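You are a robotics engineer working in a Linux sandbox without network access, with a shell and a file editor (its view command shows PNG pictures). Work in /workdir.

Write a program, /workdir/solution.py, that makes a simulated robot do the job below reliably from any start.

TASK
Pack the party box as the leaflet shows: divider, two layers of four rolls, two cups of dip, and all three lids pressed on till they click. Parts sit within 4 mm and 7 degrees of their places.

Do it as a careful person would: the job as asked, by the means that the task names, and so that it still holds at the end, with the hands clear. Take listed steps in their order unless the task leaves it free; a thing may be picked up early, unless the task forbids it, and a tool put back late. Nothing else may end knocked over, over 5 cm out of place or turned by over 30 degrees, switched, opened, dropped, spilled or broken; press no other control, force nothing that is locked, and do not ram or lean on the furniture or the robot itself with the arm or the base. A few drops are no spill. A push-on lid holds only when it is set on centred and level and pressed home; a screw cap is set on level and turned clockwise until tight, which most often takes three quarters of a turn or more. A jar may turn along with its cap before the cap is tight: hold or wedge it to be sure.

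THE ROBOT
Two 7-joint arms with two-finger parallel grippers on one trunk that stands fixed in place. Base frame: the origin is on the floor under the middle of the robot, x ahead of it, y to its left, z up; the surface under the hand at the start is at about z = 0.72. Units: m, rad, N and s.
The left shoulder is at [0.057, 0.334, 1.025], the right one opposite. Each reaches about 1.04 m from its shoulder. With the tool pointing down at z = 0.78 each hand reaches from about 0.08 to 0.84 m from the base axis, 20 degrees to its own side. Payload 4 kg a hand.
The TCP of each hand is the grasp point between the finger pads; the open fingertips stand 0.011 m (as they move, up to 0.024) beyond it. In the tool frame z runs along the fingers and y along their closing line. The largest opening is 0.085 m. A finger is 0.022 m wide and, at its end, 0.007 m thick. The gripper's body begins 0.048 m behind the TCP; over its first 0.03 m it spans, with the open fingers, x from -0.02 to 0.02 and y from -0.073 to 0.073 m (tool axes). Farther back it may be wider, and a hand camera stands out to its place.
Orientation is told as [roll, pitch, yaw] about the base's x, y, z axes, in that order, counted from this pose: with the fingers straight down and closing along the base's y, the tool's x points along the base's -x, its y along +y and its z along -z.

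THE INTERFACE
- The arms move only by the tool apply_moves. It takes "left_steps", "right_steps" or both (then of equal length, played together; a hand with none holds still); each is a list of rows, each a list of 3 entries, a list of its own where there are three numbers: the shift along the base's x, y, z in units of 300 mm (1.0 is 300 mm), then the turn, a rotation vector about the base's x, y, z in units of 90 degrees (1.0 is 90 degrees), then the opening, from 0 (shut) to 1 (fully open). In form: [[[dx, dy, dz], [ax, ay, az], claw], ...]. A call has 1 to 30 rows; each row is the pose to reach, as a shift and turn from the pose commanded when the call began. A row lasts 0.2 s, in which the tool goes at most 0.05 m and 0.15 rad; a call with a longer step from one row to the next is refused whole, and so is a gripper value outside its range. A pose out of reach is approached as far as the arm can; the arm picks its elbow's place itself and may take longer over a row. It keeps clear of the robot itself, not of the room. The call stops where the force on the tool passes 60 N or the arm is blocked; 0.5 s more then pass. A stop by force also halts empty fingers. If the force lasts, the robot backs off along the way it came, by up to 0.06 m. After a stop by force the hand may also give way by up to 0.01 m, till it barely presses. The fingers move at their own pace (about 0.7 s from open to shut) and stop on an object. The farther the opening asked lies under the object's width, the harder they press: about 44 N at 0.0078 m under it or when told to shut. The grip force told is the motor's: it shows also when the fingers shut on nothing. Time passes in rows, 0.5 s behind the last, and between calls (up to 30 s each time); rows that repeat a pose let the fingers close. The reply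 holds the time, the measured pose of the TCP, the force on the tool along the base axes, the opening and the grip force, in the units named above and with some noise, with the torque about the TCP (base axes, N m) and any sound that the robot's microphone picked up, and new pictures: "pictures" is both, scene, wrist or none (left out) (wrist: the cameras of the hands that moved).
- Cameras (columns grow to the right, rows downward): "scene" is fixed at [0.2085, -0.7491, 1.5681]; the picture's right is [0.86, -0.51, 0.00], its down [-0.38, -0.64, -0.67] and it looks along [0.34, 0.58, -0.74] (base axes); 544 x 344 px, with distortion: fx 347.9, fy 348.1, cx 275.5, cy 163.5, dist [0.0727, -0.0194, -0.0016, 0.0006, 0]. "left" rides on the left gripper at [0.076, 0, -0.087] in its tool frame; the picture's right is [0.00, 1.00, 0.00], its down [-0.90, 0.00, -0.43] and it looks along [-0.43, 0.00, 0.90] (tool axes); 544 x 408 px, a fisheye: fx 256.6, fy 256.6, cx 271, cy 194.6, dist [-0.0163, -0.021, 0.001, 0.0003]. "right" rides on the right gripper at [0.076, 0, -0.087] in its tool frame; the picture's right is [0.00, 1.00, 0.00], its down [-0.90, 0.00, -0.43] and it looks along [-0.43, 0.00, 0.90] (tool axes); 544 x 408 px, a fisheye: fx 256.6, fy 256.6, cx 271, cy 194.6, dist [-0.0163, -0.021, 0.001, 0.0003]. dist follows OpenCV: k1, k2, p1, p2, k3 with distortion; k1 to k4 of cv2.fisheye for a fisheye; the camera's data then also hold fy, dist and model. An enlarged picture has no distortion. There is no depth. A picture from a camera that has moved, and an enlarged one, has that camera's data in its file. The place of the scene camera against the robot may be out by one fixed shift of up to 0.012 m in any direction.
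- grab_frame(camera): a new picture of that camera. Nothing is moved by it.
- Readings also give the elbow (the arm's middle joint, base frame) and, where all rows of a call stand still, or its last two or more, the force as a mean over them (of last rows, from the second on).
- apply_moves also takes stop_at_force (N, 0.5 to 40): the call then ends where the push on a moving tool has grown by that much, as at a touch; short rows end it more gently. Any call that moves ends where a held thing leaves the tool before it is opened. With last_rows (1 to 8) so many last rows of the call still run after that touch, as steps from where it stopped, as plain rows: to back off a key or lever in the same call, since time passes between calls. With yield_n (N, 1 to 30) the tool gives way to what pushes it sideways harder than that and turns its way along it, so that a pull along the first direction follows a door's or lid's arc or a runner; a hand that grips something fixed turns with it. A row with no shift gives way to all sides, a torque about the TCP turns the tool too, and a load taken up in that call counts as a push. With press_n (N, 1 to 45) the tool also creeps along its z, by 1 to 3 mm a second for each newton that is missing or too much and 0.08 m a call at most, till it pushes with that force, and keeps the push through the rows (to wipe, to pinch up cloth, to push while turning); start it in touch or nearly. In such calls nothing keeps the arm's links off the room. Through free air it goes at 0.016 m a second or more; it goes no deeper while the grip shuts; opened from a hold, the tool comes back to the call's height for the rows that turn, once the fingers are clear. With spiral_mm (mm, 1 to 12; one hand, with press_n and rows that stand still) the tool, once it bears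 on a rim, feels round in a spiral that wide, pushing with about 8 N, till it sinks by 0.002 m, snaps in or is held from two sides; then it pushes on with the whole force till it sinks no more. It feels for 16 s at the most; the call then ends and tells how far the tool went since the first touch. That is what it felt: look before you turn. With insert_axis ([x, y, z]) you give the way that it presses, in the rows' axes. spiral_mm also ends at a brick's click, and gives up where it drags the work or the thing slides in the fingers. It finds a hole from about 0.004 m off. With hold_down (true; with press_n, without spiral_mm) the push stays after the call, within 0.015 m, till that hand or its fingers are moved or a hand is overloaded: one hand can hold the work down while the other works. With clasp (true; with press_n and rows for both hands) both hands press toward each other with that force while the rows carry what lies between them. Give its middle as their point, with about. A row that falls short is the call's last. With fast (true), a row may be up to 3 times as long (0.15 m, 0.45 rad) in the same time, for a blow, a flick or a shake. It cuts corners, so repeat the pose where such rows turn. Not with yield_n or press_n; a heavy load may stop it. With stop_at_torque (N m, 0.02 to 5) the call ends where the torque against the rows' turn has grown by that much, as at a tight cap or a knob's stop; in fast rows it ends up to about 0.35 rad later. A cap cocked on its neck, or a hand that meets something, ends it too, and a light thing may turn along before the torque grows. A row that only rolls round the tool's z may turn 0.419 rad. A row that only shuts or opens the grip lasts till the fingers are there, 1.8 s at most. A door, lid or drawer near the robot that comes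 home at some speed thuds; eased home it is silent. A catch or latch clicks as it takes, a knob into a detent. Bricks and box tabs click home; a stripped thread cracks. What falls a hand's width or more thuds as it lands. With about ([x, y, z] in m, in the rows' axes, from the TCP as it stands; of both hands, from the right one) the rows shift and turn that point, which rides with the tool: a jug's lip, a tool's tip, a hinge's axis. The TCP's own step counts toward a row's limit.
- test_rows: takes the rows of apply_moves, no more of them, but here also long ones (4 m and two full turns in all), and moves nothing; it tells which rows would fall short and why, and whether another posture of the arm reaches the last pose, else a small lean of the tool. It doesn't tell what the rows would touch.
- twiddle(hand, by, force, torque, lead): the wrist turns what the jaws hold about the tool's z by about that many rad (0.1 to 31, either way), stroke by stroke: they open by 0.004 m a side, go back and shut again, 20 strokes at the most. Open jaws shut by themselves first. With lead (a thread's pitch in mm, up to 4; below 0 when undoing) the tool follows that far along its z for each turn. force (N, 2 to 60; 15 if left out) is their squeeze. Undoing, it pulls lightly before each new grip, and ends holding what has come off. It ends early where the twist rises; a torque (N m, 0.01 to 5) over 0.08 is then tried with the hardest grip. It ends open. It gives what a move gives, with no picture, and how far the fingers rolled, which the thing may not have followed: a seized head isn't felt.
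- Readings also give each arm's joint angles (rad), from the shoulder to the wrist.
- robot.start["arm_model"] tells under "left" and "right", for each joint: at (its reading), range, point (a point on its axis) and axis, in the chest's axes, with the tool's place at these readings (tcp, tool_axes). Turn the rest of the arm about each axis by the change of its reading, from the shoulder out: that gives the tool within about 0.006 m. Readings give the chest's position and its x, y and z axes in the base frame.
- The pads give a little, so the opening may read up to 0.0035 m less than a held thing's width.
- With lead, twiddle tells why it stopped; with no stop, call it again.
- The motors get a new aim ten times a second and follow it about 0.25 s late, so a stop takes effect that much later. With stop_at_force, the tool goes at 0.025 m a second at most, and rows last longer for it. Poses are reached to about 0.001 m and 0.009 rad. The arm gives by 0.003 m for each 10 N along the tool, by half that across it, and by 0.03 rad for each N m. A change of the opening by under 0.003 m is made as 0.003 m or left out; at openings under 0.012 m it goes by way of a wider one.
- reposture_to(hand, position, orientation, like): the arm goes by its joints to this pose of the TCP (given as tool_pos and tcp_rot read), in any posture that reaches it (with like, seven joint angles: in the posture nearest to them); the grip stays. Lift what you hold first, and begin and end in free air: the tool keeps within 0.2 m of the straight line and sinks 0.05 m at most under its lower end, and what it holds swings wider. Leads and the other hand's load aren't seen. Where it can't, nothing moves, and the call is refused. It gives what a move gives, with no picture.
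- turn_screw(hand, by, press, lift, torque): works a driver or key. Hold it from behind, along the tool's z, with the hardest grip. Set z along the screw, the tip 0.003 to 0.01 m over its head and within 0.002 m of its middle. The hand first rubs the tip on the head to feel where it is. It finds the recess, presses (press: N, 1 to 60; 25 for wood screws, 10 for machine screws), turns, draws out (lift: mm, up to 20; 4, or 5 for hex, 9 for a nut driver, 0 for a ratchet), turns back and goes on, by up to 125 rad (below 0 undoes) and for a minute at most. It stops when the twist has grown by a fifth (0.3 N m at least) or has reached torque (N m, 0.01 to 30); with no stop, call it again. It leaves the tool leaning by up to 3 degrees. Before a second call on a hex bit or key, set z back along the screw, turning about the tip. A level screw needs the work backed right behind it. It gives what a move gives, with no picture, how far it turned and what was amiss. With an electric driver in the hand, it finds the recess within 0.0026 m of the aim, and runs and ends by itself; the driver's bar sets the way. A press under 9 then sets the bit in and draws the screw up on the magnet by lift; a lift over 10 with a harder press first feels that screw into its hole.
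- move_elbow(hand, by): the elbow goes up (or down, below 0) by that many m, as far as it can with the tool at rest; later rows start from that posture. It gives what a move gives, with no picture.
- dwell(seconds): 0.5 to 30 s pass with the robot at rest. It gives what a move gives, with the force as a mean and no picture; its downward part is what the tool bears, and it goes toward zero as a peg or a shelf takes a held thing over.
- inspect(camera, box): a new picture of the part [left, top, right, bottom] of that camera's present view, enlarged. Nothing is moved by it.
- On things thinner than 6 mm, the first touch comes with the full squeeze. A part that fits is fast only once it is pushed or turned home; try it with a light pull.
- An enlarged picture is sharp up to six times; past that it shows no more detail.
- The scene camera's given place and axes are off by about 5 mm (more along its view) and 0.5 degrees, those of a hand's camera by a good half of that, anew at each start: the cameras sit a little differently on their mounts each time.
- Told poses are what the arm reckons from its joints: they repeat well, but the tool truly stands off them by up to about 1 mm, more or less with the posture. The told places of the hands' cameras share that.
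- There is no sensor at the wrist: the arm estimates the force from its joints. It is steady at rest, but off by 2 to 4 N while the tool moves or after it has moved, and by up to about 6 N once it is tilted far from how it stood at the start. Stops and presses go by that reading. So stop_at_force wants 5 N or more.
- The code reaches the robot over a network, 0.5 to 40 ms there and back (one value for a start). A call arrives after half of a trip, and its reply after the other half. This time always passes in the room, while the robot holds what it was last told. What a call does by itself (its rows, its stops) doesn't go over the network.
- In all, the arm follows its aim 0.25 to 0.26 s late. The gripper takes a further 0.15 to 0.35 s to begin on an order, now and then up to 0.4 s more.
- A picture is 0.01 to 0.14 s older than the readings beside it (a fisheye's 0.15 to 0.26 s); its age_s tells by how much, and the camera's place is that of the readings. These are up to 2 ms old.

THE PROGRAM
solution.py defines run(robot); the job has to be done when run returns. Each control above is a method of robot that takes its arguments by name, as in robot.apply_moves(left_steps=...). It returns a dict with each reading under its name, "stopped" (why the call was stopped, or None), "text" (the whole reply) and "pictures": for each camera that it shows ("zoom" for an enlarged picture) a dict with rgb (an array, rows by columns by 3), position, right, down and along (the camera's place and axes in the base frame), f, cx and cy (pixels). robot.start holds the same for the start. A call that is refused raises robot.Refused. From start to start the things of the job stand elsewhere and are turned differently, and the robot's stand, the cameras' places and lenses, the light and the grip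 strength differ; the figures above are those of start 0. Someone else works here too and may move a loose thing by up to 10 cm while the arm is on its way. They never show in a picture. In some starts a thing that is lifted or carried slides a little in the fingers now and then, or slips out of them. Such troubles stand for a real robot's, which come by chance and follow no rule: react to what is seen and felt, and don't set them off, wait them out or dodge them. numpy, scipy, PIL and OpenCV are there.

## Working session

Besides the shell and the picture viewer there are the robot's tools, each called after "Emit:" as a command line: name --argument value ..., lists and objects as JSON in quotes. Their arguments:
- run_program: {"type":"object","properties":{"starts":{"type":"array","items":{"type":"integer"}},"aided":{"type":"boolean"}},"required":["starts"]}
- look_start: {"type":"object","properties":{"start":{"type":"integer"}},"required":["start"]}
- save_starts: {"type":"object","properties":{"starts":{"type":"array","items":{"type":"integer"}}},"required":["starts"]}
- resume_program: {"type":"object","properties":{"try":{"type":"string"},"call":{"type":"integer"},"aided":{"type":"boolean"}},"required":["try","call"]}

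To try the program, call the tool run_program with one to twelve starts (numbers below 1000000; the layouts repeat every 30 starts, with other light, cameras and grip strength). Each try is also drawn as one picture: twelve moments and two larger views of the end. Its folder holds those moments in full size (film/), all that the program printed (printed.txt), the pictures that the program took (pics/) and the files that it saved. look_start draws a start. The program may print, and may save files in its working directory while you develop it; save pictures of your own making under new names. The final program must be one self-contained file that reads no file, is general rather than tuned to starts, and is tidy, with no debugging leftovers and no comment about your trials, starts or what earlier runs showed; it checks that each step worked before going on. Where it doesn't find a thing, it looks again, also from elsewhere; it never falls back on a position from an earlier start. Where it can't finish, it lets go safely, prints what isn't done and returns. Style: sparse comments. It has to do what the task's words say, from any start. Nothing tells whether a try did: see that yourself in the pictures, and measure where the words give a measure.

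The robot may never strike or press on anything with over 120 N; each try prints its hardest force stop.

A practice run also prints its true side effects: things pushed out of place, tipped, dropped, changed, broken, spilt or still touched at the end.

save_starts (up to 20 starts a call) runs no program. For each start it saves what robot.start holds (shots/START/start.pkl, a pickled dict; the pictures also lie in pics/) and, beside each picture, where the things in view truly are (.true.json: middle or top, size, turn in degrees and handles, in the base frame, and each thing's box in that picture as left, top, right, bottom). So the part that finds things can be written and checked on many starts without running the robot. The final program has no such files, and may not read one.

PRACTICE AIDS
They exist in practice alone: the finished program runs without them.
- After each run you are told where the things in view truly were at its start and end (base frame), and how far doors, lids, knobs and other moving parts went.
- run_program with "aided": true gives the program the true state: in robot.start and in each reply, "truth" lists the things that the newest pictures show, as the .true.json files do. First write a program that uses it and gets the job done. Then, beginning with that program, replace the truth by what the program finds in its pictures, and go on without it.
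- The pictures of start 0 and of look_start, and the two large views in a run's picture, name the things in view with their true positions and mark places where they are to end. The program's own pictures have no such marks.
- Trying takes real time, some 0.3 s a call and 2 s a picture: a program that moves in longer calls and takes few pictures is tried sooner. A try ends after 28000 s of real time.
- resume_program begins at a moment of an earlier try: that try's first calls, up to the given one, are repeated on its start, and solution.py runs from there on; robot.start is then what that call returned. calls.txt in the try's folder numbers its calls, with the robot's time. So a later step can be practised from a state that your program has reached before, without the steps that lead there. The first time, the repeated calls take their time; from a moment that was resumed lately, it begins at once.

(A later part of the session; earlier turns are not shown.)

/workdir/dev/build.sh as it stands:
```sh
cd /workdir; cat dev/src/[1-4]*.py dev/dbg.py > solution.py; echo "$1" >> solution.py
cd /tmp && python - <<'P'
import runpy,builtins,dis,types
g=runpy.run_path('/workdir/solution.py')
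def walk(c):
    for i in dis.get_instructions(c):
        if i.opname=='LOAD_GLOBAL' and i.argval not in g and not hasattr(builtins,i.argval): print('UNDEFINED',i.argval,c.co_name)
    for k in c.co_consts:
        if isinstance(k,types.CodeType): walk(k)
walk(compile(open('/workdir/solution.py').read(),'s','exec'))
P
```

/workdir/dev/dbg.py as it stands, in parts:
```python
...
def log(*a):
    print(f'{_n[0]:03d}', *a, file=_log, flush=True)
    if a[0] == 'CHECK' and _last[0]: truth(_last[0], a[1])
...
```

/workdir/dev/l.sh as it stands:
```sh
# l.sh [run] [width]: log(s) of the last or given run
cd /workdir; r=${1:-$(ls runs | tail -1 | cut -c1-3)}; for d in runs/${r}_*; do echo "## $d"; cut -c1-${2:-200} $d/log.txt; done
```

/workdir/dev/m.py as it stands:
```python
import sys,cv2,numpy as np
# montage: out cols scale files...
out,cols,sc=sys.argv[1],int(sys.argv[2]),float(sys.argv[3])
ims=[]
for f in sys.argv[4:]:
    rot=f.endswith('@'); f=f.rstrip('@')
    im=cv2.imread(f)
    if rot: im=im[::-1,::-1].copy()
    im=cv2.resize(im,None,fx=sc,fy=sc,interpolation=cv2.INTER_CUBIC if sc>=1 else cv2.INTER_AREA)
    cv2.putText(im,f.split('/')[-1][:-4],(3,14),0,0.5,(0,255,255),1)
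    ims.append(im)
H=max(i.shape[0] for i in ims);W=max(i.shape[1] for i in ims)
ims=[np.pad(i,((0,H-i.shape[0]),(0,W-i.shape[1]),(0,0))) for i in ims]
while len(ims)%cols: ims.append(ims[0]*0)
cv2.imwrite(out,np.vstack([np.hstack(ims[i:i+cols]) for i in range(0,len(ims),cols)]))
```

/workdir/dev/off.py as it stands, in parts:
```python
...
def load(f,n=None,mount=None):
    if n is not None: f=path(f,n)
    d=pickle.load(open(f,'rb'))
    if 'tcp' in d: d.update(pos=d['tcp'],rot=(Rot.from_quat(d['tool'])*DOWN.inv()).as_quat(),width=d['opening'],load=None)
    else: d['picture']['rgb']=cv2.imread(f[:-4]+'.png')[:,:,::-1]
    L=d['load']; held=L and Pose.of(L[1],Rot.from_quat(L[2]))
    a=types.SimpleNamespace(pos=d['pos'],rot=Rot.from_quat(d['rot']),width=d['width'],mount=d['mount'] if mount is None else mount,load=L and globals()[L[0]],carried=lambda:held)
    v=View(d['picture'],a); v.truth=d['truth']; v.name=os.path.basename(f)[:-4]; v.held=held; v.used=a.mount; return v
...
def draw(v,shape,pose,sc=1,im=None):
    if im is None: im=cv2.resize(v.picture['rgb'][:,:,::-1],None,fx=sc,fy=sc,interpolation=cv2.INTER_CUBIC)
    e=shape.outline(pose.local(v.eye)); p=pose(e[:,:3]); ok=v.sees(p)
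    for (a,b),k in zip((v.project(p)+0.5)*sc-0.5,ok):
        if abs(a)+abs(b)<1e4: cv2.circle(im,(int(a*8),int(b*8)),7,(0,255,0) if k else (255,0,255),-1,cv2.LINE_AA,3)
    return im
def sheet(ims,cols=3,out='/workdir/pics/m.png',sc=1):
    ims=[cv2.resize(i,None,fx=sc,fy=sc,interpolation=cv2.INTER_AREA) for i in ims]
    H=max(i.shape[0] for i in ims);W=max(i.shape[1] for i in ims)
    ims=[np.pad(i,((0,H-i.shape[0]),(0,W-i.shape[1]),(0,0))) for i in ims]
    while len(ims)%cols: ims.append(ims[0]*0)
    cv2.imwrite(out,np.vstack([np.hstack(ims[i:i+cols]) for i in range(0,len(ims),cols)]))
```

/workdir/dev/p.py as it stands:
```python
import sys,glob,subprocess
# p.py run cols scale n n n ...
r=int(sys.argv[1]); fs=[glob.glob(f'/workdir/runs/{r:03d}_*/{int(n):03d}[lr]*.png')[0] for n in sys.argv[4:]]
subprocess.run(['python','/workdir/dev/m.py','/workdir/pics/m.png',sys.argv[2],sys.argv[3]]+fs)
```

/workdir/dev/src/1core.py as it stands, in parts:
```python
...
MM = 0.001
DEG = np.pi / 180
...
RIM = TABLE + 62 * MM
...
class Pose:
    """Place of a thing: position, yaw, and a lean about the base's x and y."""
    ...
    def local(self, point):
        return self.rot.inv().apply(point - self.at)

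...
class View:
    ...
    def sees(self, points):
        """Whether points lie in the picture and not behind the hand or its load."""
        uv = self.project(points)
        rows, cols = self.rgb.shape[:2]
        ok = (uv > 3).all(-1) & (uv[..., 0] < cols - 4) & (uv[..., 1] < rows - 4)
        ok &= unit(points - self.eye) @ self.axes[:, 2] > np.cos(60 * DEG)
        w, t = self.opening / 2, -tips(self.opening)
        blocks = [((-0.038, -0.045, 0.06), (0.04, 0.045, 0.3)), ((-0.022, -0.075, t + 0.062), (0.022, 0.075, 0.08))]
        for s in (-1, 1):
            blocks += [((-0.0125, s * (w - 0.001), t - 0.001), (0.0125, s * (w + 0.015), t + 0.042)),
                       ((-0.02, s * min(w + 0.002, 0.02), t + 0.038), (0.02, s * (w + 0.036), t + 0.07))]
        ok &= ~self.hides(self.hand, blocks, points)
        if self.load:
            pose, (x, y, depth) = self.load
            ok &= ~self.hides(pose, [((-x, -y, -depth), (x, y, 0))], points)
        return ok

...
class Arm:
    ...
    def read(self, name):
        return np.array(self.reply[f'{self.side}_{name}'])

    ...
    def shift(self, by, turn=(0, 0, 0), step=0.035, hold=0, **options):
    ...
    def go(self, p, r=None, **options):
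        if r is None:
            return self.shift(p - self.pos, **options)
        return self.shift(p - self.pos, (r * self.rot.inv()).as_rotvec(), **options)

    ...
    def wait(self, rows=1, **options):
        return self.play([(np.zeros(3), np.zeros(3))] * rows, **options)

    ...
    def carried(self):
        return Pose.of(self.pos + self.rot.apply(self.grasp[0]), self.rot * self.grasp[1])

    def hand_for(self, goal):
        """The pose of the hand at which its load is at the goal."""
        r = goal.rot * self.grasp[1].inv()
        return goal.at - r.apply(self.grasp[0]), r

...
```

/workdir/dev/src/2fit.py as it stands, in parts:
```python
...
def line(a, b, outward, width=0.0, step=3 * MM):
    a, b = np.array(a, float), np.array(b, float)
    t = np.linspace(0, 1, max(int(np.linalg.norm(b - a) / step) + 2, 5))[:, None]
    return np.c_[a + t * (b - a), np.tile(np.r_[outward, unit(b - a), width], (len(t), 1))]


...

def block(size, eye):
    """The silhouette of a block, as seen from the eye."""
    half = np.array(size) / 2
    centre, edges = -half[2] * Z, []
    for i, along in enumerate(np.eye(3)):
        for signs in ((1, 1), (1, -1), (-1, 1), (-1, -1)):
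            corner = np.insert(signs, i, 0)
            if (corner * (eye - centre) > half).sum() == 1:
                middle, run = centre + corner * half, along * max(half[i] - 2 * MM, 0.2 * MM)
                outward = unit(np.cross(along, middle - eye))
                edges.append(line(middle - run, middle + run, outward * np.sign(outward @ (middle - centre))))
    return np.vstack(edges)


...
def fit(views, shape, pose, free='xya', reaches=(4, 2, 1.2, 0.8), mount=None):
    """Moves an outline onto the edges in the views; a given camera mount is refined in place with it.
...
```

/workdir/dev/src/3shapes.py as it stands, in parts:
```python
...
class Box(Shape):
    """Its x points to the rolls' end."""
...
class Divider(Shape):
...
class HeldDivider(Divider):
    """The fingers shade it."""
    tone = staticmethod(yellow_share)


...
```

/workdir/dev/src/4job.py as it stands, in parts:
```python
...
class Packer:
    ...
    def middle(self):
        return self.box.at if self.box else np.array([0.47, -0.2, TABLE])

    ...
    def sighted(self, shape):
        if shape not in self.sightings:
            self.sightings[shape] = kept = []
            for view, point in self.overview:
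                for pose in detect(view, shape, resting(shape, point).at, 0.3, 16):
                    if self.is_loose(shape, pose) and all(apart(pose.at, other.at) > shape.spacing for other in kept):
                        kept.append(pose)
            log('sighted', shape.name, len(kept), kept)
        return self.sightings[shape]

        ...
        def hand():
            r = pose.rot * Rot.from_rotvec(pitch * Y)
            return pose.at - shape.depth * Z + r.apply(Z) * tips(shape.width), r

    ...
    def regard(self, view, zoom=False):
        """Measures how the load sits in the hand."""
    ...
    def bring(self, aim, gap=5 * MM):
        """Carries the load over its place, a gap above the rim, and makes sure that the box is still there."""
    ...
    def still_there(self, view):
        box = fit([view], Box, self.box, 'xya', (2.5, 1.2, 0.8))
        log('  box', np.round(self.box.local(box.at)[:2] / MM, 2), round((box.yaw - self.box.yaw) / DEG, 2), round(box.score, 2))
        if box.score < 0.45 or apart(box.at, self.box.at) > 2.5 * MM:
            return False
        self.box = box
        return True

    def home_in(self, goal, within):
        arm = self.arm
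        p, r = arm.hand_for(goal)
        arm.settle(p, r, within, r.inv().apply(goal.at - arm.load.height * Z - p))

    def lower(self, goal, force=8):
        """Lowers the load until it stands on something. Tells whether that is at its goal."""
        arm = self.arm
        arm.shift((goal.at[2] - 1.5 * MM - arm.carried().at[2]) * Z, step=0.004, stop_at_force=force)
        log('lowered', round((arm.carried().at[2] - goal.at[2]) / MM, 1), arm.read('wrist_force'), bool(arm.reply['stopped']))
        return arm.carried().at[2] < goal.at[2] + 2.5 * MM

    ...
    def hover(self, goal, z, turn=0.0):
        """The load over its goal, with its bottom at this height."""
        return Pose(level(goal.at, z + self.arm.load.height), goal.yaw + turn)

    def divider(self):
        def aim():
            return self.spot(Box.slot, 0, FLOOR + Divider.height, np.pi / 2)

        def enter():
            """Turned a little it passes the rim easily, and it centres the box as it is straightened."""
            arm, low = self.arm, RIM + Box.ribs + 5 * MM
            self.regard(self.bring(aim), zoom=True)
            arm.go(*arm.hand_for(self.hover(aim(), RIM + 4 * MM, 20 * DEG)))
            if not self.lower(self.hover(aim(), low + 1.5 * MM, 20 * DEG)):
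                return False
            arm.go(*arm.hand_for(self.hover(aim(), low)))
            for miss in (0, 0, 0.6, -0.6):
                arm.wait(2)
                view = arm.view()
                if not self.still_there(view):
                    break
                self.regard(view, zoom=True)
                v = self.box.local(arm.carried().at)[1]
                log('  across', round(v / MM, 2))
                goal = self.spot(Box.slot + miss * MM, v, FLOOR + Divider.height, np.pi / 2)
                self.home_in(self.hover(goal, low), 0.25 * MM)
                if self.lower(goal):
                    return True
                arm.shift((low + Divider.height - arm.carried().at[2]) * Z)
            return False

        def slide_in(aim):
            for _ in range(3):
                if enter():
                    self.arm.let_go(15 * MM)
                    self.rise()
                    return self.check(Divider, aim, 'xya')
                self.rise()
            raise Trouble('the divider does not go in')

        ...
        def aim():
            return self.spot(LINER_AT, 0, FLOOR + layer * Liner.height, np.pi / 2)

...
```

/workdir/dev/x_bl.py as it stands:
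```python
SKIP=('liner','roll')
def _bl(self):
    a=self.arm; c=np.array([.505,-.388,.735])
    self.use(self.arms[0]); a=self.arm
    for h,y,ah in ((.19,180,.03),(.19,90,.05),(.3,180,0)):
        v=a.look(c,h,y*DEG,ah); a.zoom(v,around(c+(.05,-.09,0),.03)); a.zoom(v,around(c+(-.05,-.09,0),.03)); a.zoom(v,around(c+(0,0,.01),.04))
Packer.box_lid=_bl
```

View /workdir/pics/m.png

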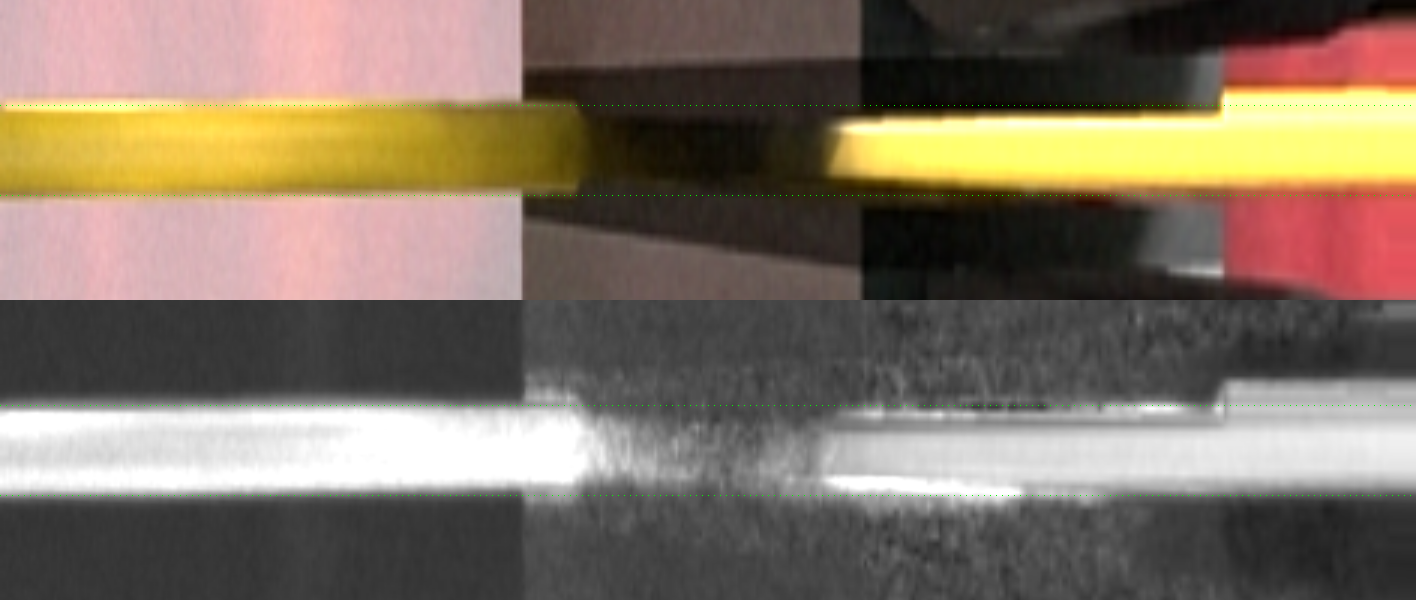

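```bash
cd /workdir; python - <<'E'
f='dev/src/3shapes.py'; s=open(f).read()
s=s.replace('''    """The fingers shade it."""
    tone = staticmethod(yellow_share)
''','''    """The fingers shade it and hide its middle."""
    tone = staticmethod(yellow_share)

    @staticmethod
    def outline(eye):
        edges = block((118 * MM, 3 * MM, 54 * MM), eye, 1.5 * MM)
        return edges[(edges[:, 0] < -20 * MM) | (edges[:, 0] > 45 * MM)]
''')
open(f,'w').write(s)
f='dev/src/2fit.py'; s=open(f).read()
s=s.replace("def block(size, eye):","def block(size, eye, step=3 * MM):")
s=s.replace("edges.append(line(middle - run, middle + run, outward * np.sign(outward @ (middle - centre))))","outward *= np.sign(outward @ (middle - centre))\n                edges.append(line(middle - run, middle + run, outward, step=step))")
open(f,'w').write(s)
f='dev/src/1core.py'; s=open(f).read()
s=s.replace("t + 0.042))","t + 0.039))")
open(f,'w').write(s)
E
cat > /tmp/a.py <<'E'
exec(open('/workdir/dev/off.py').read())
def ld(n,r='027_start3'): return load(glob.glob(f'/workdir/runs/{r}/{n:03d}[lr]*.pkl')[0])
ims=[]
for r,ns in (('027_start3',range(21,45,2)),('024_start0',(23,25,27,29,31,34,36)),('026_start0',(18,20,22,24,26))):
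  o=[]
  for n in ns:
    v=ld(n,r); p=fit([v],HeldDivider,v.held,'xya',(1,.6,.4)); o.append([((v.hand.rot.inv()*p.rot).as_rotvec()/DEG)[2],*(v.hand.local(p([s*.059,0,0]))[1]*1e3 for s in (-1,1)),p.score])
  print(r,np.mean(o,0).round(2),np.std(o,0).round(2), v.hand.local(v.eye)*1e3); ims.append(draw(v,HeldDivider,p,2)[:,350:750])
sheet(ims,3)
E
python /tmp/a.py
```

```text
027_start3 [-0.38  0.6  -0.19  1.  ] [0.17 0.16 0.22 0.  ] [-77.63709234  -0.77829038  89.47370191]
024_start0 [0.09 0.8  1.   0.98] [0.15 0.14 0.22 0.02] [-75.16563772   1.53902443  85.34614859]
026_start0 [0.16 0.99 1.32 0.97] [0.04 0.09 0.1  0.02] [-75.49606059   1.77717008  85.0634223 ]
```

View /workdir/pics/m.png

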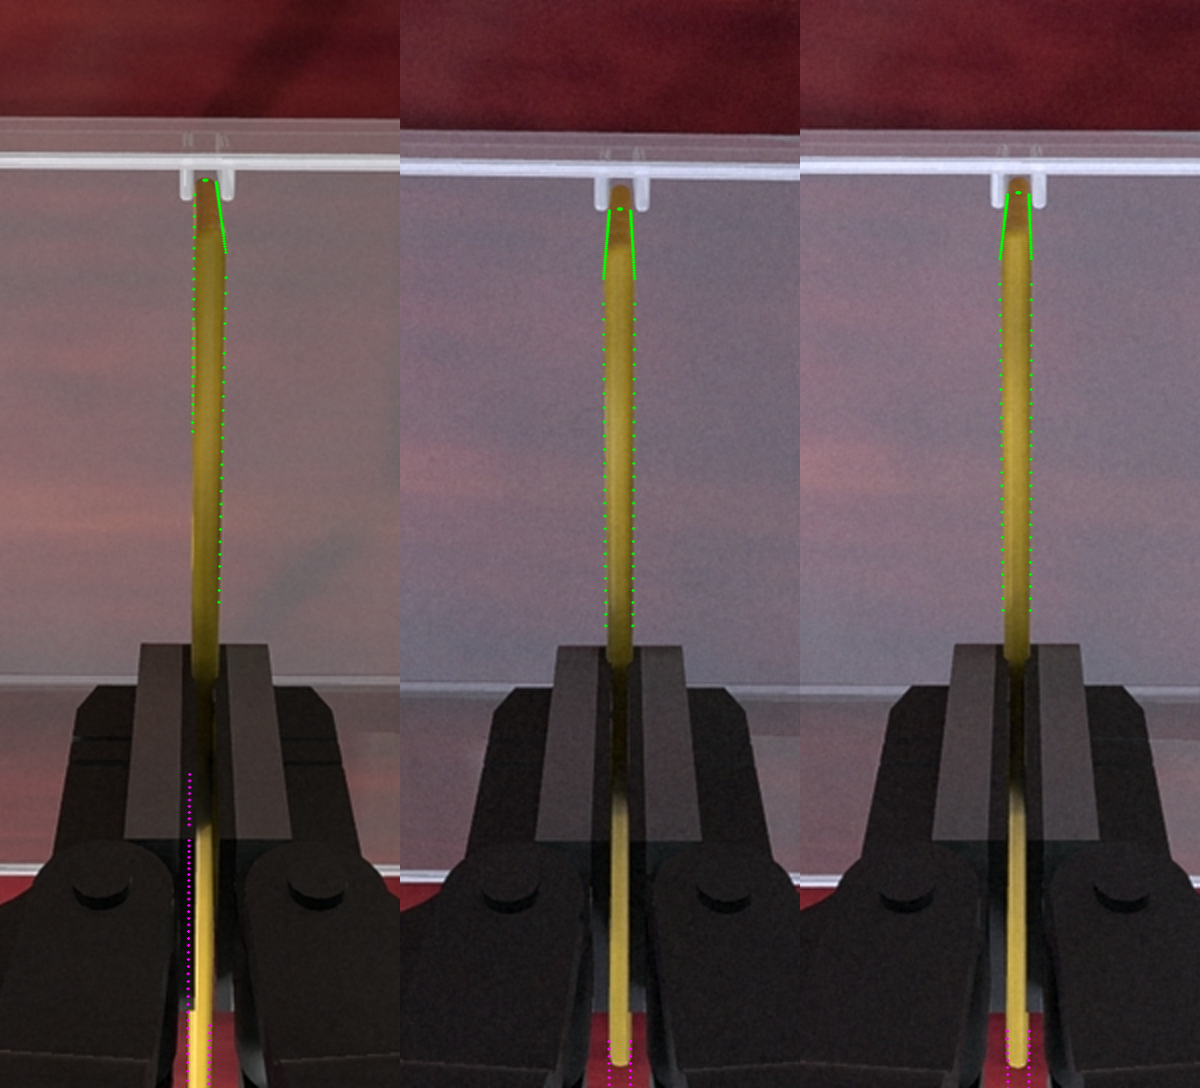

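```bash
cd /workdir; python - <<'E'
f='dev/src/2fit.py'; s=open(f).read()
s=s.replace("edges.append(line(middle - run, middle + run, outward, step=step))","edges.append(line(middle - run, middle + run, outward, step=min(step, np.linalg.norm(run) / 7)))")
open(f,'w').write(s)
f='dev/src/1core.py'; s=open(f).read()
s=s.replace("((-0.022, -0.075, t + 0.062), (0.022, 0.075, 0.08))","((-0.02, -0.075, 0.048), (0.02, 0.075, 0.08))")
s=s.replace("(0.02, s * (w + 0.036), t + 0.07))","(0.02, s * (w + 0.036), 0.05))")
open(f,'w').write(s)
E
python /tmp/a.py
```

```text
027_start3 [-0.35  0.59 -0.14  0.94] [0.08 0.13 0.15 0.01] [-77.63709234  -0.77829038  89.47370191]
024_start0 [-0.06  0.86  0.75  0.96] [0.09 0.11 0.18 0.02] [-75.16563772   1.53902443  85.34614859]
026_start0 [-0.1   1.08  0.88  0.96] [0.06 0.09 0.12 0.02] [-75.49606059   1.77717008  85.0634223 ]
```

View /workdir/pics/m.png

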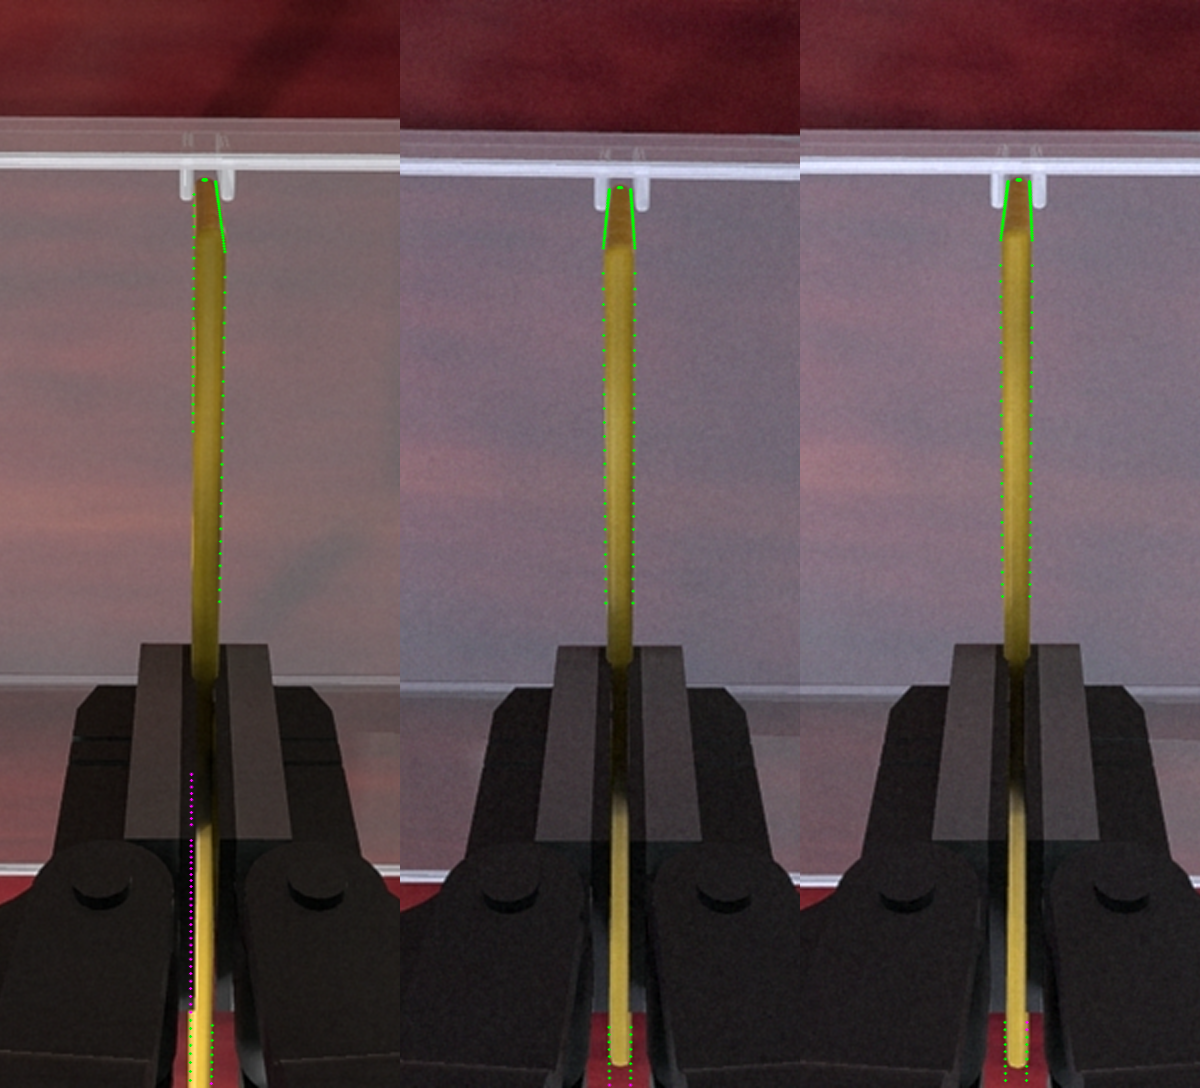

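```bash
cd /workdir; python - <<'E'
f='dev/src/4job.py'; s=open(f).read()
a=s.index('        def enter():'); b=s.index('        def slide_in(aim):')
s=s[:a]+'''        def enter():
            """Turned a little it passes the rim easily, and it centres the box as it is straightened."""
            arm, low = self.arm, RIM + Box.ribs + 7 * MM
            self.regard(self.bring(aim, 8 * MM))
            arm.go(*arm.hand_for(self.hover(aim(), RIM + 8 * MM, 20 * DEG)))
            if not self.lower(self.hover(aim(), low + 1.5 * MM, 20 * DEG)):
                return False
            arm.go(*arm.hand_for(self.hover(aim(), low)))
            for near, far in np.array([(0, 0), (0, 0), (0, 0.5), (0, -0.5), (0.4, 0.4), (-0.4, -0.4)]) * MM:
                arm.wait(2)
                view = arm.view()
                if not self.still_there(view) or not self.still_there(self.regard(view, zoom=True)):
                    break
                goal = aim()
                goal = Pose(goal([goal.local(arm.carried().at)[0], (near + far) / 2, 0]), goal.yaw + (far - near) / 0.118)
                self.home_in(self.hover(goal, low), 0.25 * MM)
                stopped = arm.shift(-13 * MM * Z, step=0.0012, stop_at_force=6)
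                log('  try', near / MM, far / MM, [round(float(self.box.local(arm.carried()([s*.059,0,-.054]))[0])*1e3+35,2) for s in (-1,1)], round(arm.carried().at[2]*1e3-54, 1), 'STOP' if stopped else 'in')
                if not stopped and self.lower(goal, 12 * MM):
                    return True
                arm.shift((low + Divider.height - arm.carried().at[2]) * Z)
            return False

'''+s[b:]
s=s.replace('''    def lower(self, goal, force=8):''','''    def lower(self, goal, within=2.5 * MM):''')
s=s.replace("step=0.004, stop_at_force=force)","step=0.004, stop_at_force=8)")
s=s.replace("return arm.carried().at[2] < goal.at[2] + 2.5 * MM","return arm.carried().at[2] < goal.at[2] + within")
s=s.replace('''            log('sighted', shape.name''','''            kept.sort(key=lambda pose: -pose.score)
            kept[:] = [pose for pose in kept if pose.score > kept[0].score - 0.2]
            log('sighted', shape.name''')
open(f,'w').write(s)
E
bash dev/build.sh "$(cat dev/x_bl.py)"
```

```text
(no output)
```

Emit:
run_program --starts '[0]' --aided true

```text
start 0: the program ran to its end; ended at 489 s after 383 calls; force stops 0; side effects: none; picture: runs/028_start0/film.png
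truly, at the start (base frame, m): party box middle [0.577, -0.145, 0.751], turned -84.0 degrees; divider middle [0.505, -0.537, 0.751], turned -90.0 degrees; fluted liner middle [0.668, -0.345, 0.737], turned -90.0 degrees; fried party roll middle [0.667, 0.275, 0.734], turned 0.0 degrees; fried party roll middle [0.667, 0.22, 0.734], turned 0.0 degrees; fried party roll middle [0.667, 0.165, 0.734], turned 0.0 degrees; fried party roll middle [0.667, 0.11, 0.734], turned 0.0 degrees; fluted liner middle [0.668, -0.495, 0.737], turned -90.0 degrees; fried party roll middle [0.56, 0.275, 0.734], turned 0.0 degrees; fried party roll middle [0.56, 0.22, 0.734], turned 0.0 degrees; fried party roll middle [0.56, 0.165, 0.734], turned 0.0 degrees; fried party roll middle [0.56, 0.11, 0.734], turned 0.0 degrees; dip cup middle [0.468, 0.269, 0.742], turned -90.0 degrees; dip cup middle [0.468, 0.196, 0.742], turned -90.0 degrees; cup lid middle [0.468, 0.123, 0.728], turned -90.0 degrees; cup lid middle [0.468, 0.05, 0.728], turned -90.0 degrees
truly, at the end (base frame, m): party box middle [0.57, -0.145, 0.751], turned -83.0 degrees; divider middle [0.574, -0.179, 0.751], turned -83.0 degrees; fluted liner middle [0.668, -0.345, 0.737], turned -90.0 degrees; fried party roll middle [0.667, 0.275, 0.734], turned 0.0 degrees; fried party roll middle [0.667, 0.22, 0.734], turned 0.0 degrees; fried party roll middle [0.667, 0.165, 0.734], turned 0.0 degrees; fried party roll middle [0.667, 0.11, 0.734], turned 0.0 degrees; fluted liner middle [0.668, -0.495, 0.737], turned -90.0 degrees; fried party roll middle [0.56, 0.275, 0.734], turned 0.0 degrees; fried party roll middle [0.56, 0.22, 0.734], turned 0.0 degrees; fried party roll middle [0.56, 0.165, 0.734], turned 0.0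 degrees; fried party roll middle [0.56, 0.11, 0.734], turned 0.0 degrees; dip cup middle [0.547, -0.217, 0.742], turned 147.0 degrees; dip cup middle [0.61, -0.212, 0.742], turned -143.0 degrees; cup lid middle [0.547, -0.217, 0.758], turned -52.0 degrees; cup lid middle [0.61, -0.212, 0.758], turned -26.0 degrees
```

```bash
cd /workdir; bash dev/l.sh | tail -n +8
```

```text
011 == divider 38.8
011 sighted divider 0 []
013 sighted divider 1 [[504.2 -538.1 778.0 a-0.1 s1.00]]
015 near divider [504.3 -538.0 778.0 a179.7 s1.00] [-0.2 -0.2  0. ] pitch 0
015 grip 0.0027 38.2
016 box [577.8 -146.4 782.0 a96.2 s0.99] 3.5285254151177683
016 held divider [0.2 0.7 0. ] [0.  0.  0.1] 0.9
017   box [ 0.19 -0.12] 0.04 0.99
017 held divider [ 0.3 -0.1 -0. ] [ 0.  -0.  -0.3] 0.9
017 lowered -1.4 [-2.   0.6 -0.6] False
018   box [-0.17 -0.3 ] 0.08 0.96
019 held divider [-0.1 -0.1 -0. ] [ 0.  -0.  -0.1] 0.95
019   box [-0.18 -0.02] 0.0 1.0
019   try 0.0 0.0 [-0.51, -0.54] 762.3 in
019 lowered -0.1 [-0.3  2.2  1.3] False
020 CHECK divider [-35.6  -0.4  -4. ] [0.  0.  0.1] 0.91
       true (-35 -1 -31 a0 t0)
020 == cup 1 115.7
020 sighted cup 2 [[468.7 194.6 760.0 a0.0 s0.90], [468.7 268.2 760.0 a0.0 s0.90]]
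022 near cup [468.4 194.4 760.0 a150.0 s0.90] [-0.8  0.   0. ] pitch 0
022 grip 0.0488 12.8
023 held cup [ 0.3  0.9 -0.5] [-0.1 -0.4 -0. ] 0.83
024   box [-0.01  0.37] -0.18 1.0
025 held cup [ 0.4 -0.3 -0.1] [-0.4 -0.6 -0. ] 0.96
025 release [ 0.   0.2 -0.2] None [-1.2  0.4 -0.9]
027   box [-0.03 -0.14] 0.09 0.87
028 cup [-70.25 -26.54 -22.  ] 0.97
028 == cup 2 153.9
030 near cup [468.4 267.5 760.0 a210.0 s0.92] [-0.9  0.1  0. ] pitch 4
030 grip 0.0488 11.3
031 held cup [-0.1  0.5 -0.5] [ 0.4 -0.4 -0. ] 0.76
032   box [-0.11  0.1 ] 0.18 0.98
033 held cup [-0.3 -0.7 -0.2] [-0.1 -0.9  0. ] 0.96
033 release [ 0.5  0.1 -0.8] None [-2.   1.3 -1.3]
035   box [-0.17 -0.44] 0.11 0.92
036 cup [-70.44  24.22 -22.  ] 0.97
036 == cup lid 1 190.8
036 sighted cup lid 2 [[468.3 121.1 733.0 a0.0 s0.74], [467.7 48.1 733.0 a0.0 s0.68]]
038 near cup lid [468.9 48.0 733.0 a120.0 s0.86] [-0.  -0.3  0. ] pitch 0
038 grip 0.056 17.1
040 held cup lid [ 0.6  0.7 -0.2] [ 0.3 -0.5 -0. ] 0.94
041   box [-0.1  -0.16] 0.06 0.94
042 cup [-70.22 -26.63 -22.  ] 0.99
043   box [0.9  0.11] -0.01 0.98
044 held cup lid [ 0.1 -0.1 -0.2] [-0.2  0.  -0. ] 0.85
044 drop [-0.02 -0.19 28.46] [ 0.2 -0.2  0. ]
046 lid [ 1.7  -0.35  6.24] [-0.5  6.2] 0.97
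046   touch -1.6 False [-0.9  1.7  4.5]
046   slid [0.9 2.9 4.3]
048 lid [-1.98 -0.49  6.39] [ 0.1 -5.3] 1.0
048   touch 1.0 True [-2.4  1.  -0.5]
048   slid [-2.4  0.7  0.1]
050 lid [0.16 0.15 6.11] [-1.4  6. ] 1.0
050   touch -1.9 False [-1.3  1.4  3.9]
050   slid [0.  1.6 4. ]
052 lid [-0.84  0.02  6.07] [-1.3  6. ] 1.0
052   touch -1.4 False [-0.9  1.2  4. ]
052   slid [1.3 1.2 3.8]
054 lid [-2.89 -0.46  6.2 ] [ 0.9 -5.6] 1.0
054   touch 1.1 True [-0.6  1.3  1.5]
054   slid [-0.3  0.9  0. ]
056 lid [-1.2   0.23  6.42] [-1.3  6.3] 0.99
056   touch -1.9 False [-1.7  0.7  4.1]
056   slid [0.  1.2 3.9]
058 lid [-4.21 -0.74  5.97] [ 2.  -1.2] 0.99
058   push 790.9 [-1.3  1.   1.1] {} []
058   push 790.4 [-1.5  0.6  4.5] {} []
058   push 790.3 [-1.4  0.7  5.9] {} []
058   push 790.2 [-1.2  1.   8.4] {} []
058   push 790.0 [-0.6  0.5 11. ] {} []
058   push 789.7 [-0.1  0.9 13.9] {} []
058   push 789.5 [ 0.3  0.6 17. ] {} []
058   push 789.3 [-0.7  0.4 18.8] {} []
058   push 789.0 [-1.3  0.1 21.5] {} []
058   push 788.7 [-1.4  0.5 24.3] {} []
058   push 788.0 [ 0.7  0.7 25.7] {} []
058   push 786.0 [-0.1  0.8 25.8] {'heard': 'snap'} []
058   push 785.9 [-1.7  0.2 29.4] {} []
058   push 785.8 [-2.   0.8 32.2] {} []
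058   push 785.5 [-3.   0.5 35.5] {} []
058   push 785.4 [-4.1  0.3 38.7] {} []
060 lid [-3.37  0.27  3.04] [-0.1  0.1] 0.99
060 == cup lid 2 349.4
062 near cup lid [468.8 121.2 733.0 a150.0 s0.88] [-0.4 -0.2  0. ] pitch 0
062 grip 0.056 21.0
064 held cup lid [ 0.4  0.9 -0.2] [-0.  -0.5  0. ] 0.88
065   box [-0.01 -0.27] -0.0 0.97
066 cup [-70.46  34.46 -22.  ] 1.0
067   box [ 0.23 -0.05] 0.07 0.76
068 held cup lid [-0.3  0.   0.5] [-0.  -0.3  0. ] 0.97
068 drop [ 0.18  0.08 28.35] [-0.2  0.1  0. ]
070 lid [ 0.97  0.31 19.74] [-3. 24.] 0.89
070   touch -3.2 False [0.6 2.2 2. ]
070   slid [1.6 2.5 2.9]
072 lid [-0.86 -0.18 19.67] [-2.9 24.7] 0.93
072   touch -3.1 False [-0.9  2.1  2.3]
072   slid [0.8 2.6 3. ]
074 lid [-5.63 -0.73 15.06] [  7.  -31.3] 0.58
074   touch -3.0 False [-2.   2.1  0. ]
074   slid [-1.9  2.1 -1.4]
076 lid [-5.68  0.85  3.24] [-1.8 -0.6] 1.0
076   push 787.9 [-1.4  1.7 -0.1] {} []
076   push 786.8 [-0.6  0.8  0.8] {} []
076   push 786.6 [-1.4  0.6  3.8] {} []
076   push 786.4 [-2.2  0.3  7.3] {} []
076   push 786.1 [-2.3 -0.3 10.8] {} []
076   push 786.0 [-2.6  0.1 14.1] {} []
076   push 786.0 [-3.6 -0.1 17.6] {} []
076   push 785.9 [-3.9 -0.2 19.4] {} []
076   push 785.8 [-3.3  0.  22.5] {} []
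076   push 785.8 [-4.2 -0.3 25.9] {} []
076   push 785.6 [-5.3 -0.6 29.5] {} []
076   push 785.6 [-4.6 -0.4 32.5] {} []
076   push 785.9 [-5.5 -0.7 35.9] {} []
076   push 785.8 [-4.9 -0.5 39. ] {} []
076   push 785.3 [-6.  -0.8 42.5] {} []
076   push 785.5 [-5.2 -0.6 45.4] {} []
078 lid [-5.26  1.16  3.06] [-0.9 -0.9] 1.0
078 == box lid 474.1
```

```bash
cd /workdir; ls runs/028_start0 | grep png | tail -14 | tr '\n' ' '; python dev/p.py 28 4 0.9 79 80 81 82 83 84 85 86
```

```text
078rz_see_lid.png 079r__bl.png 080rz__bl.png 081rz__bl.png 082rz__bl.png 083r__bl.png 084rz__bl.png 085rz__bl.png 086rz__bl.png 087r__bl.png 088rz__bl.png 089rz__bl.png 090rz__bl.png film.png 
```

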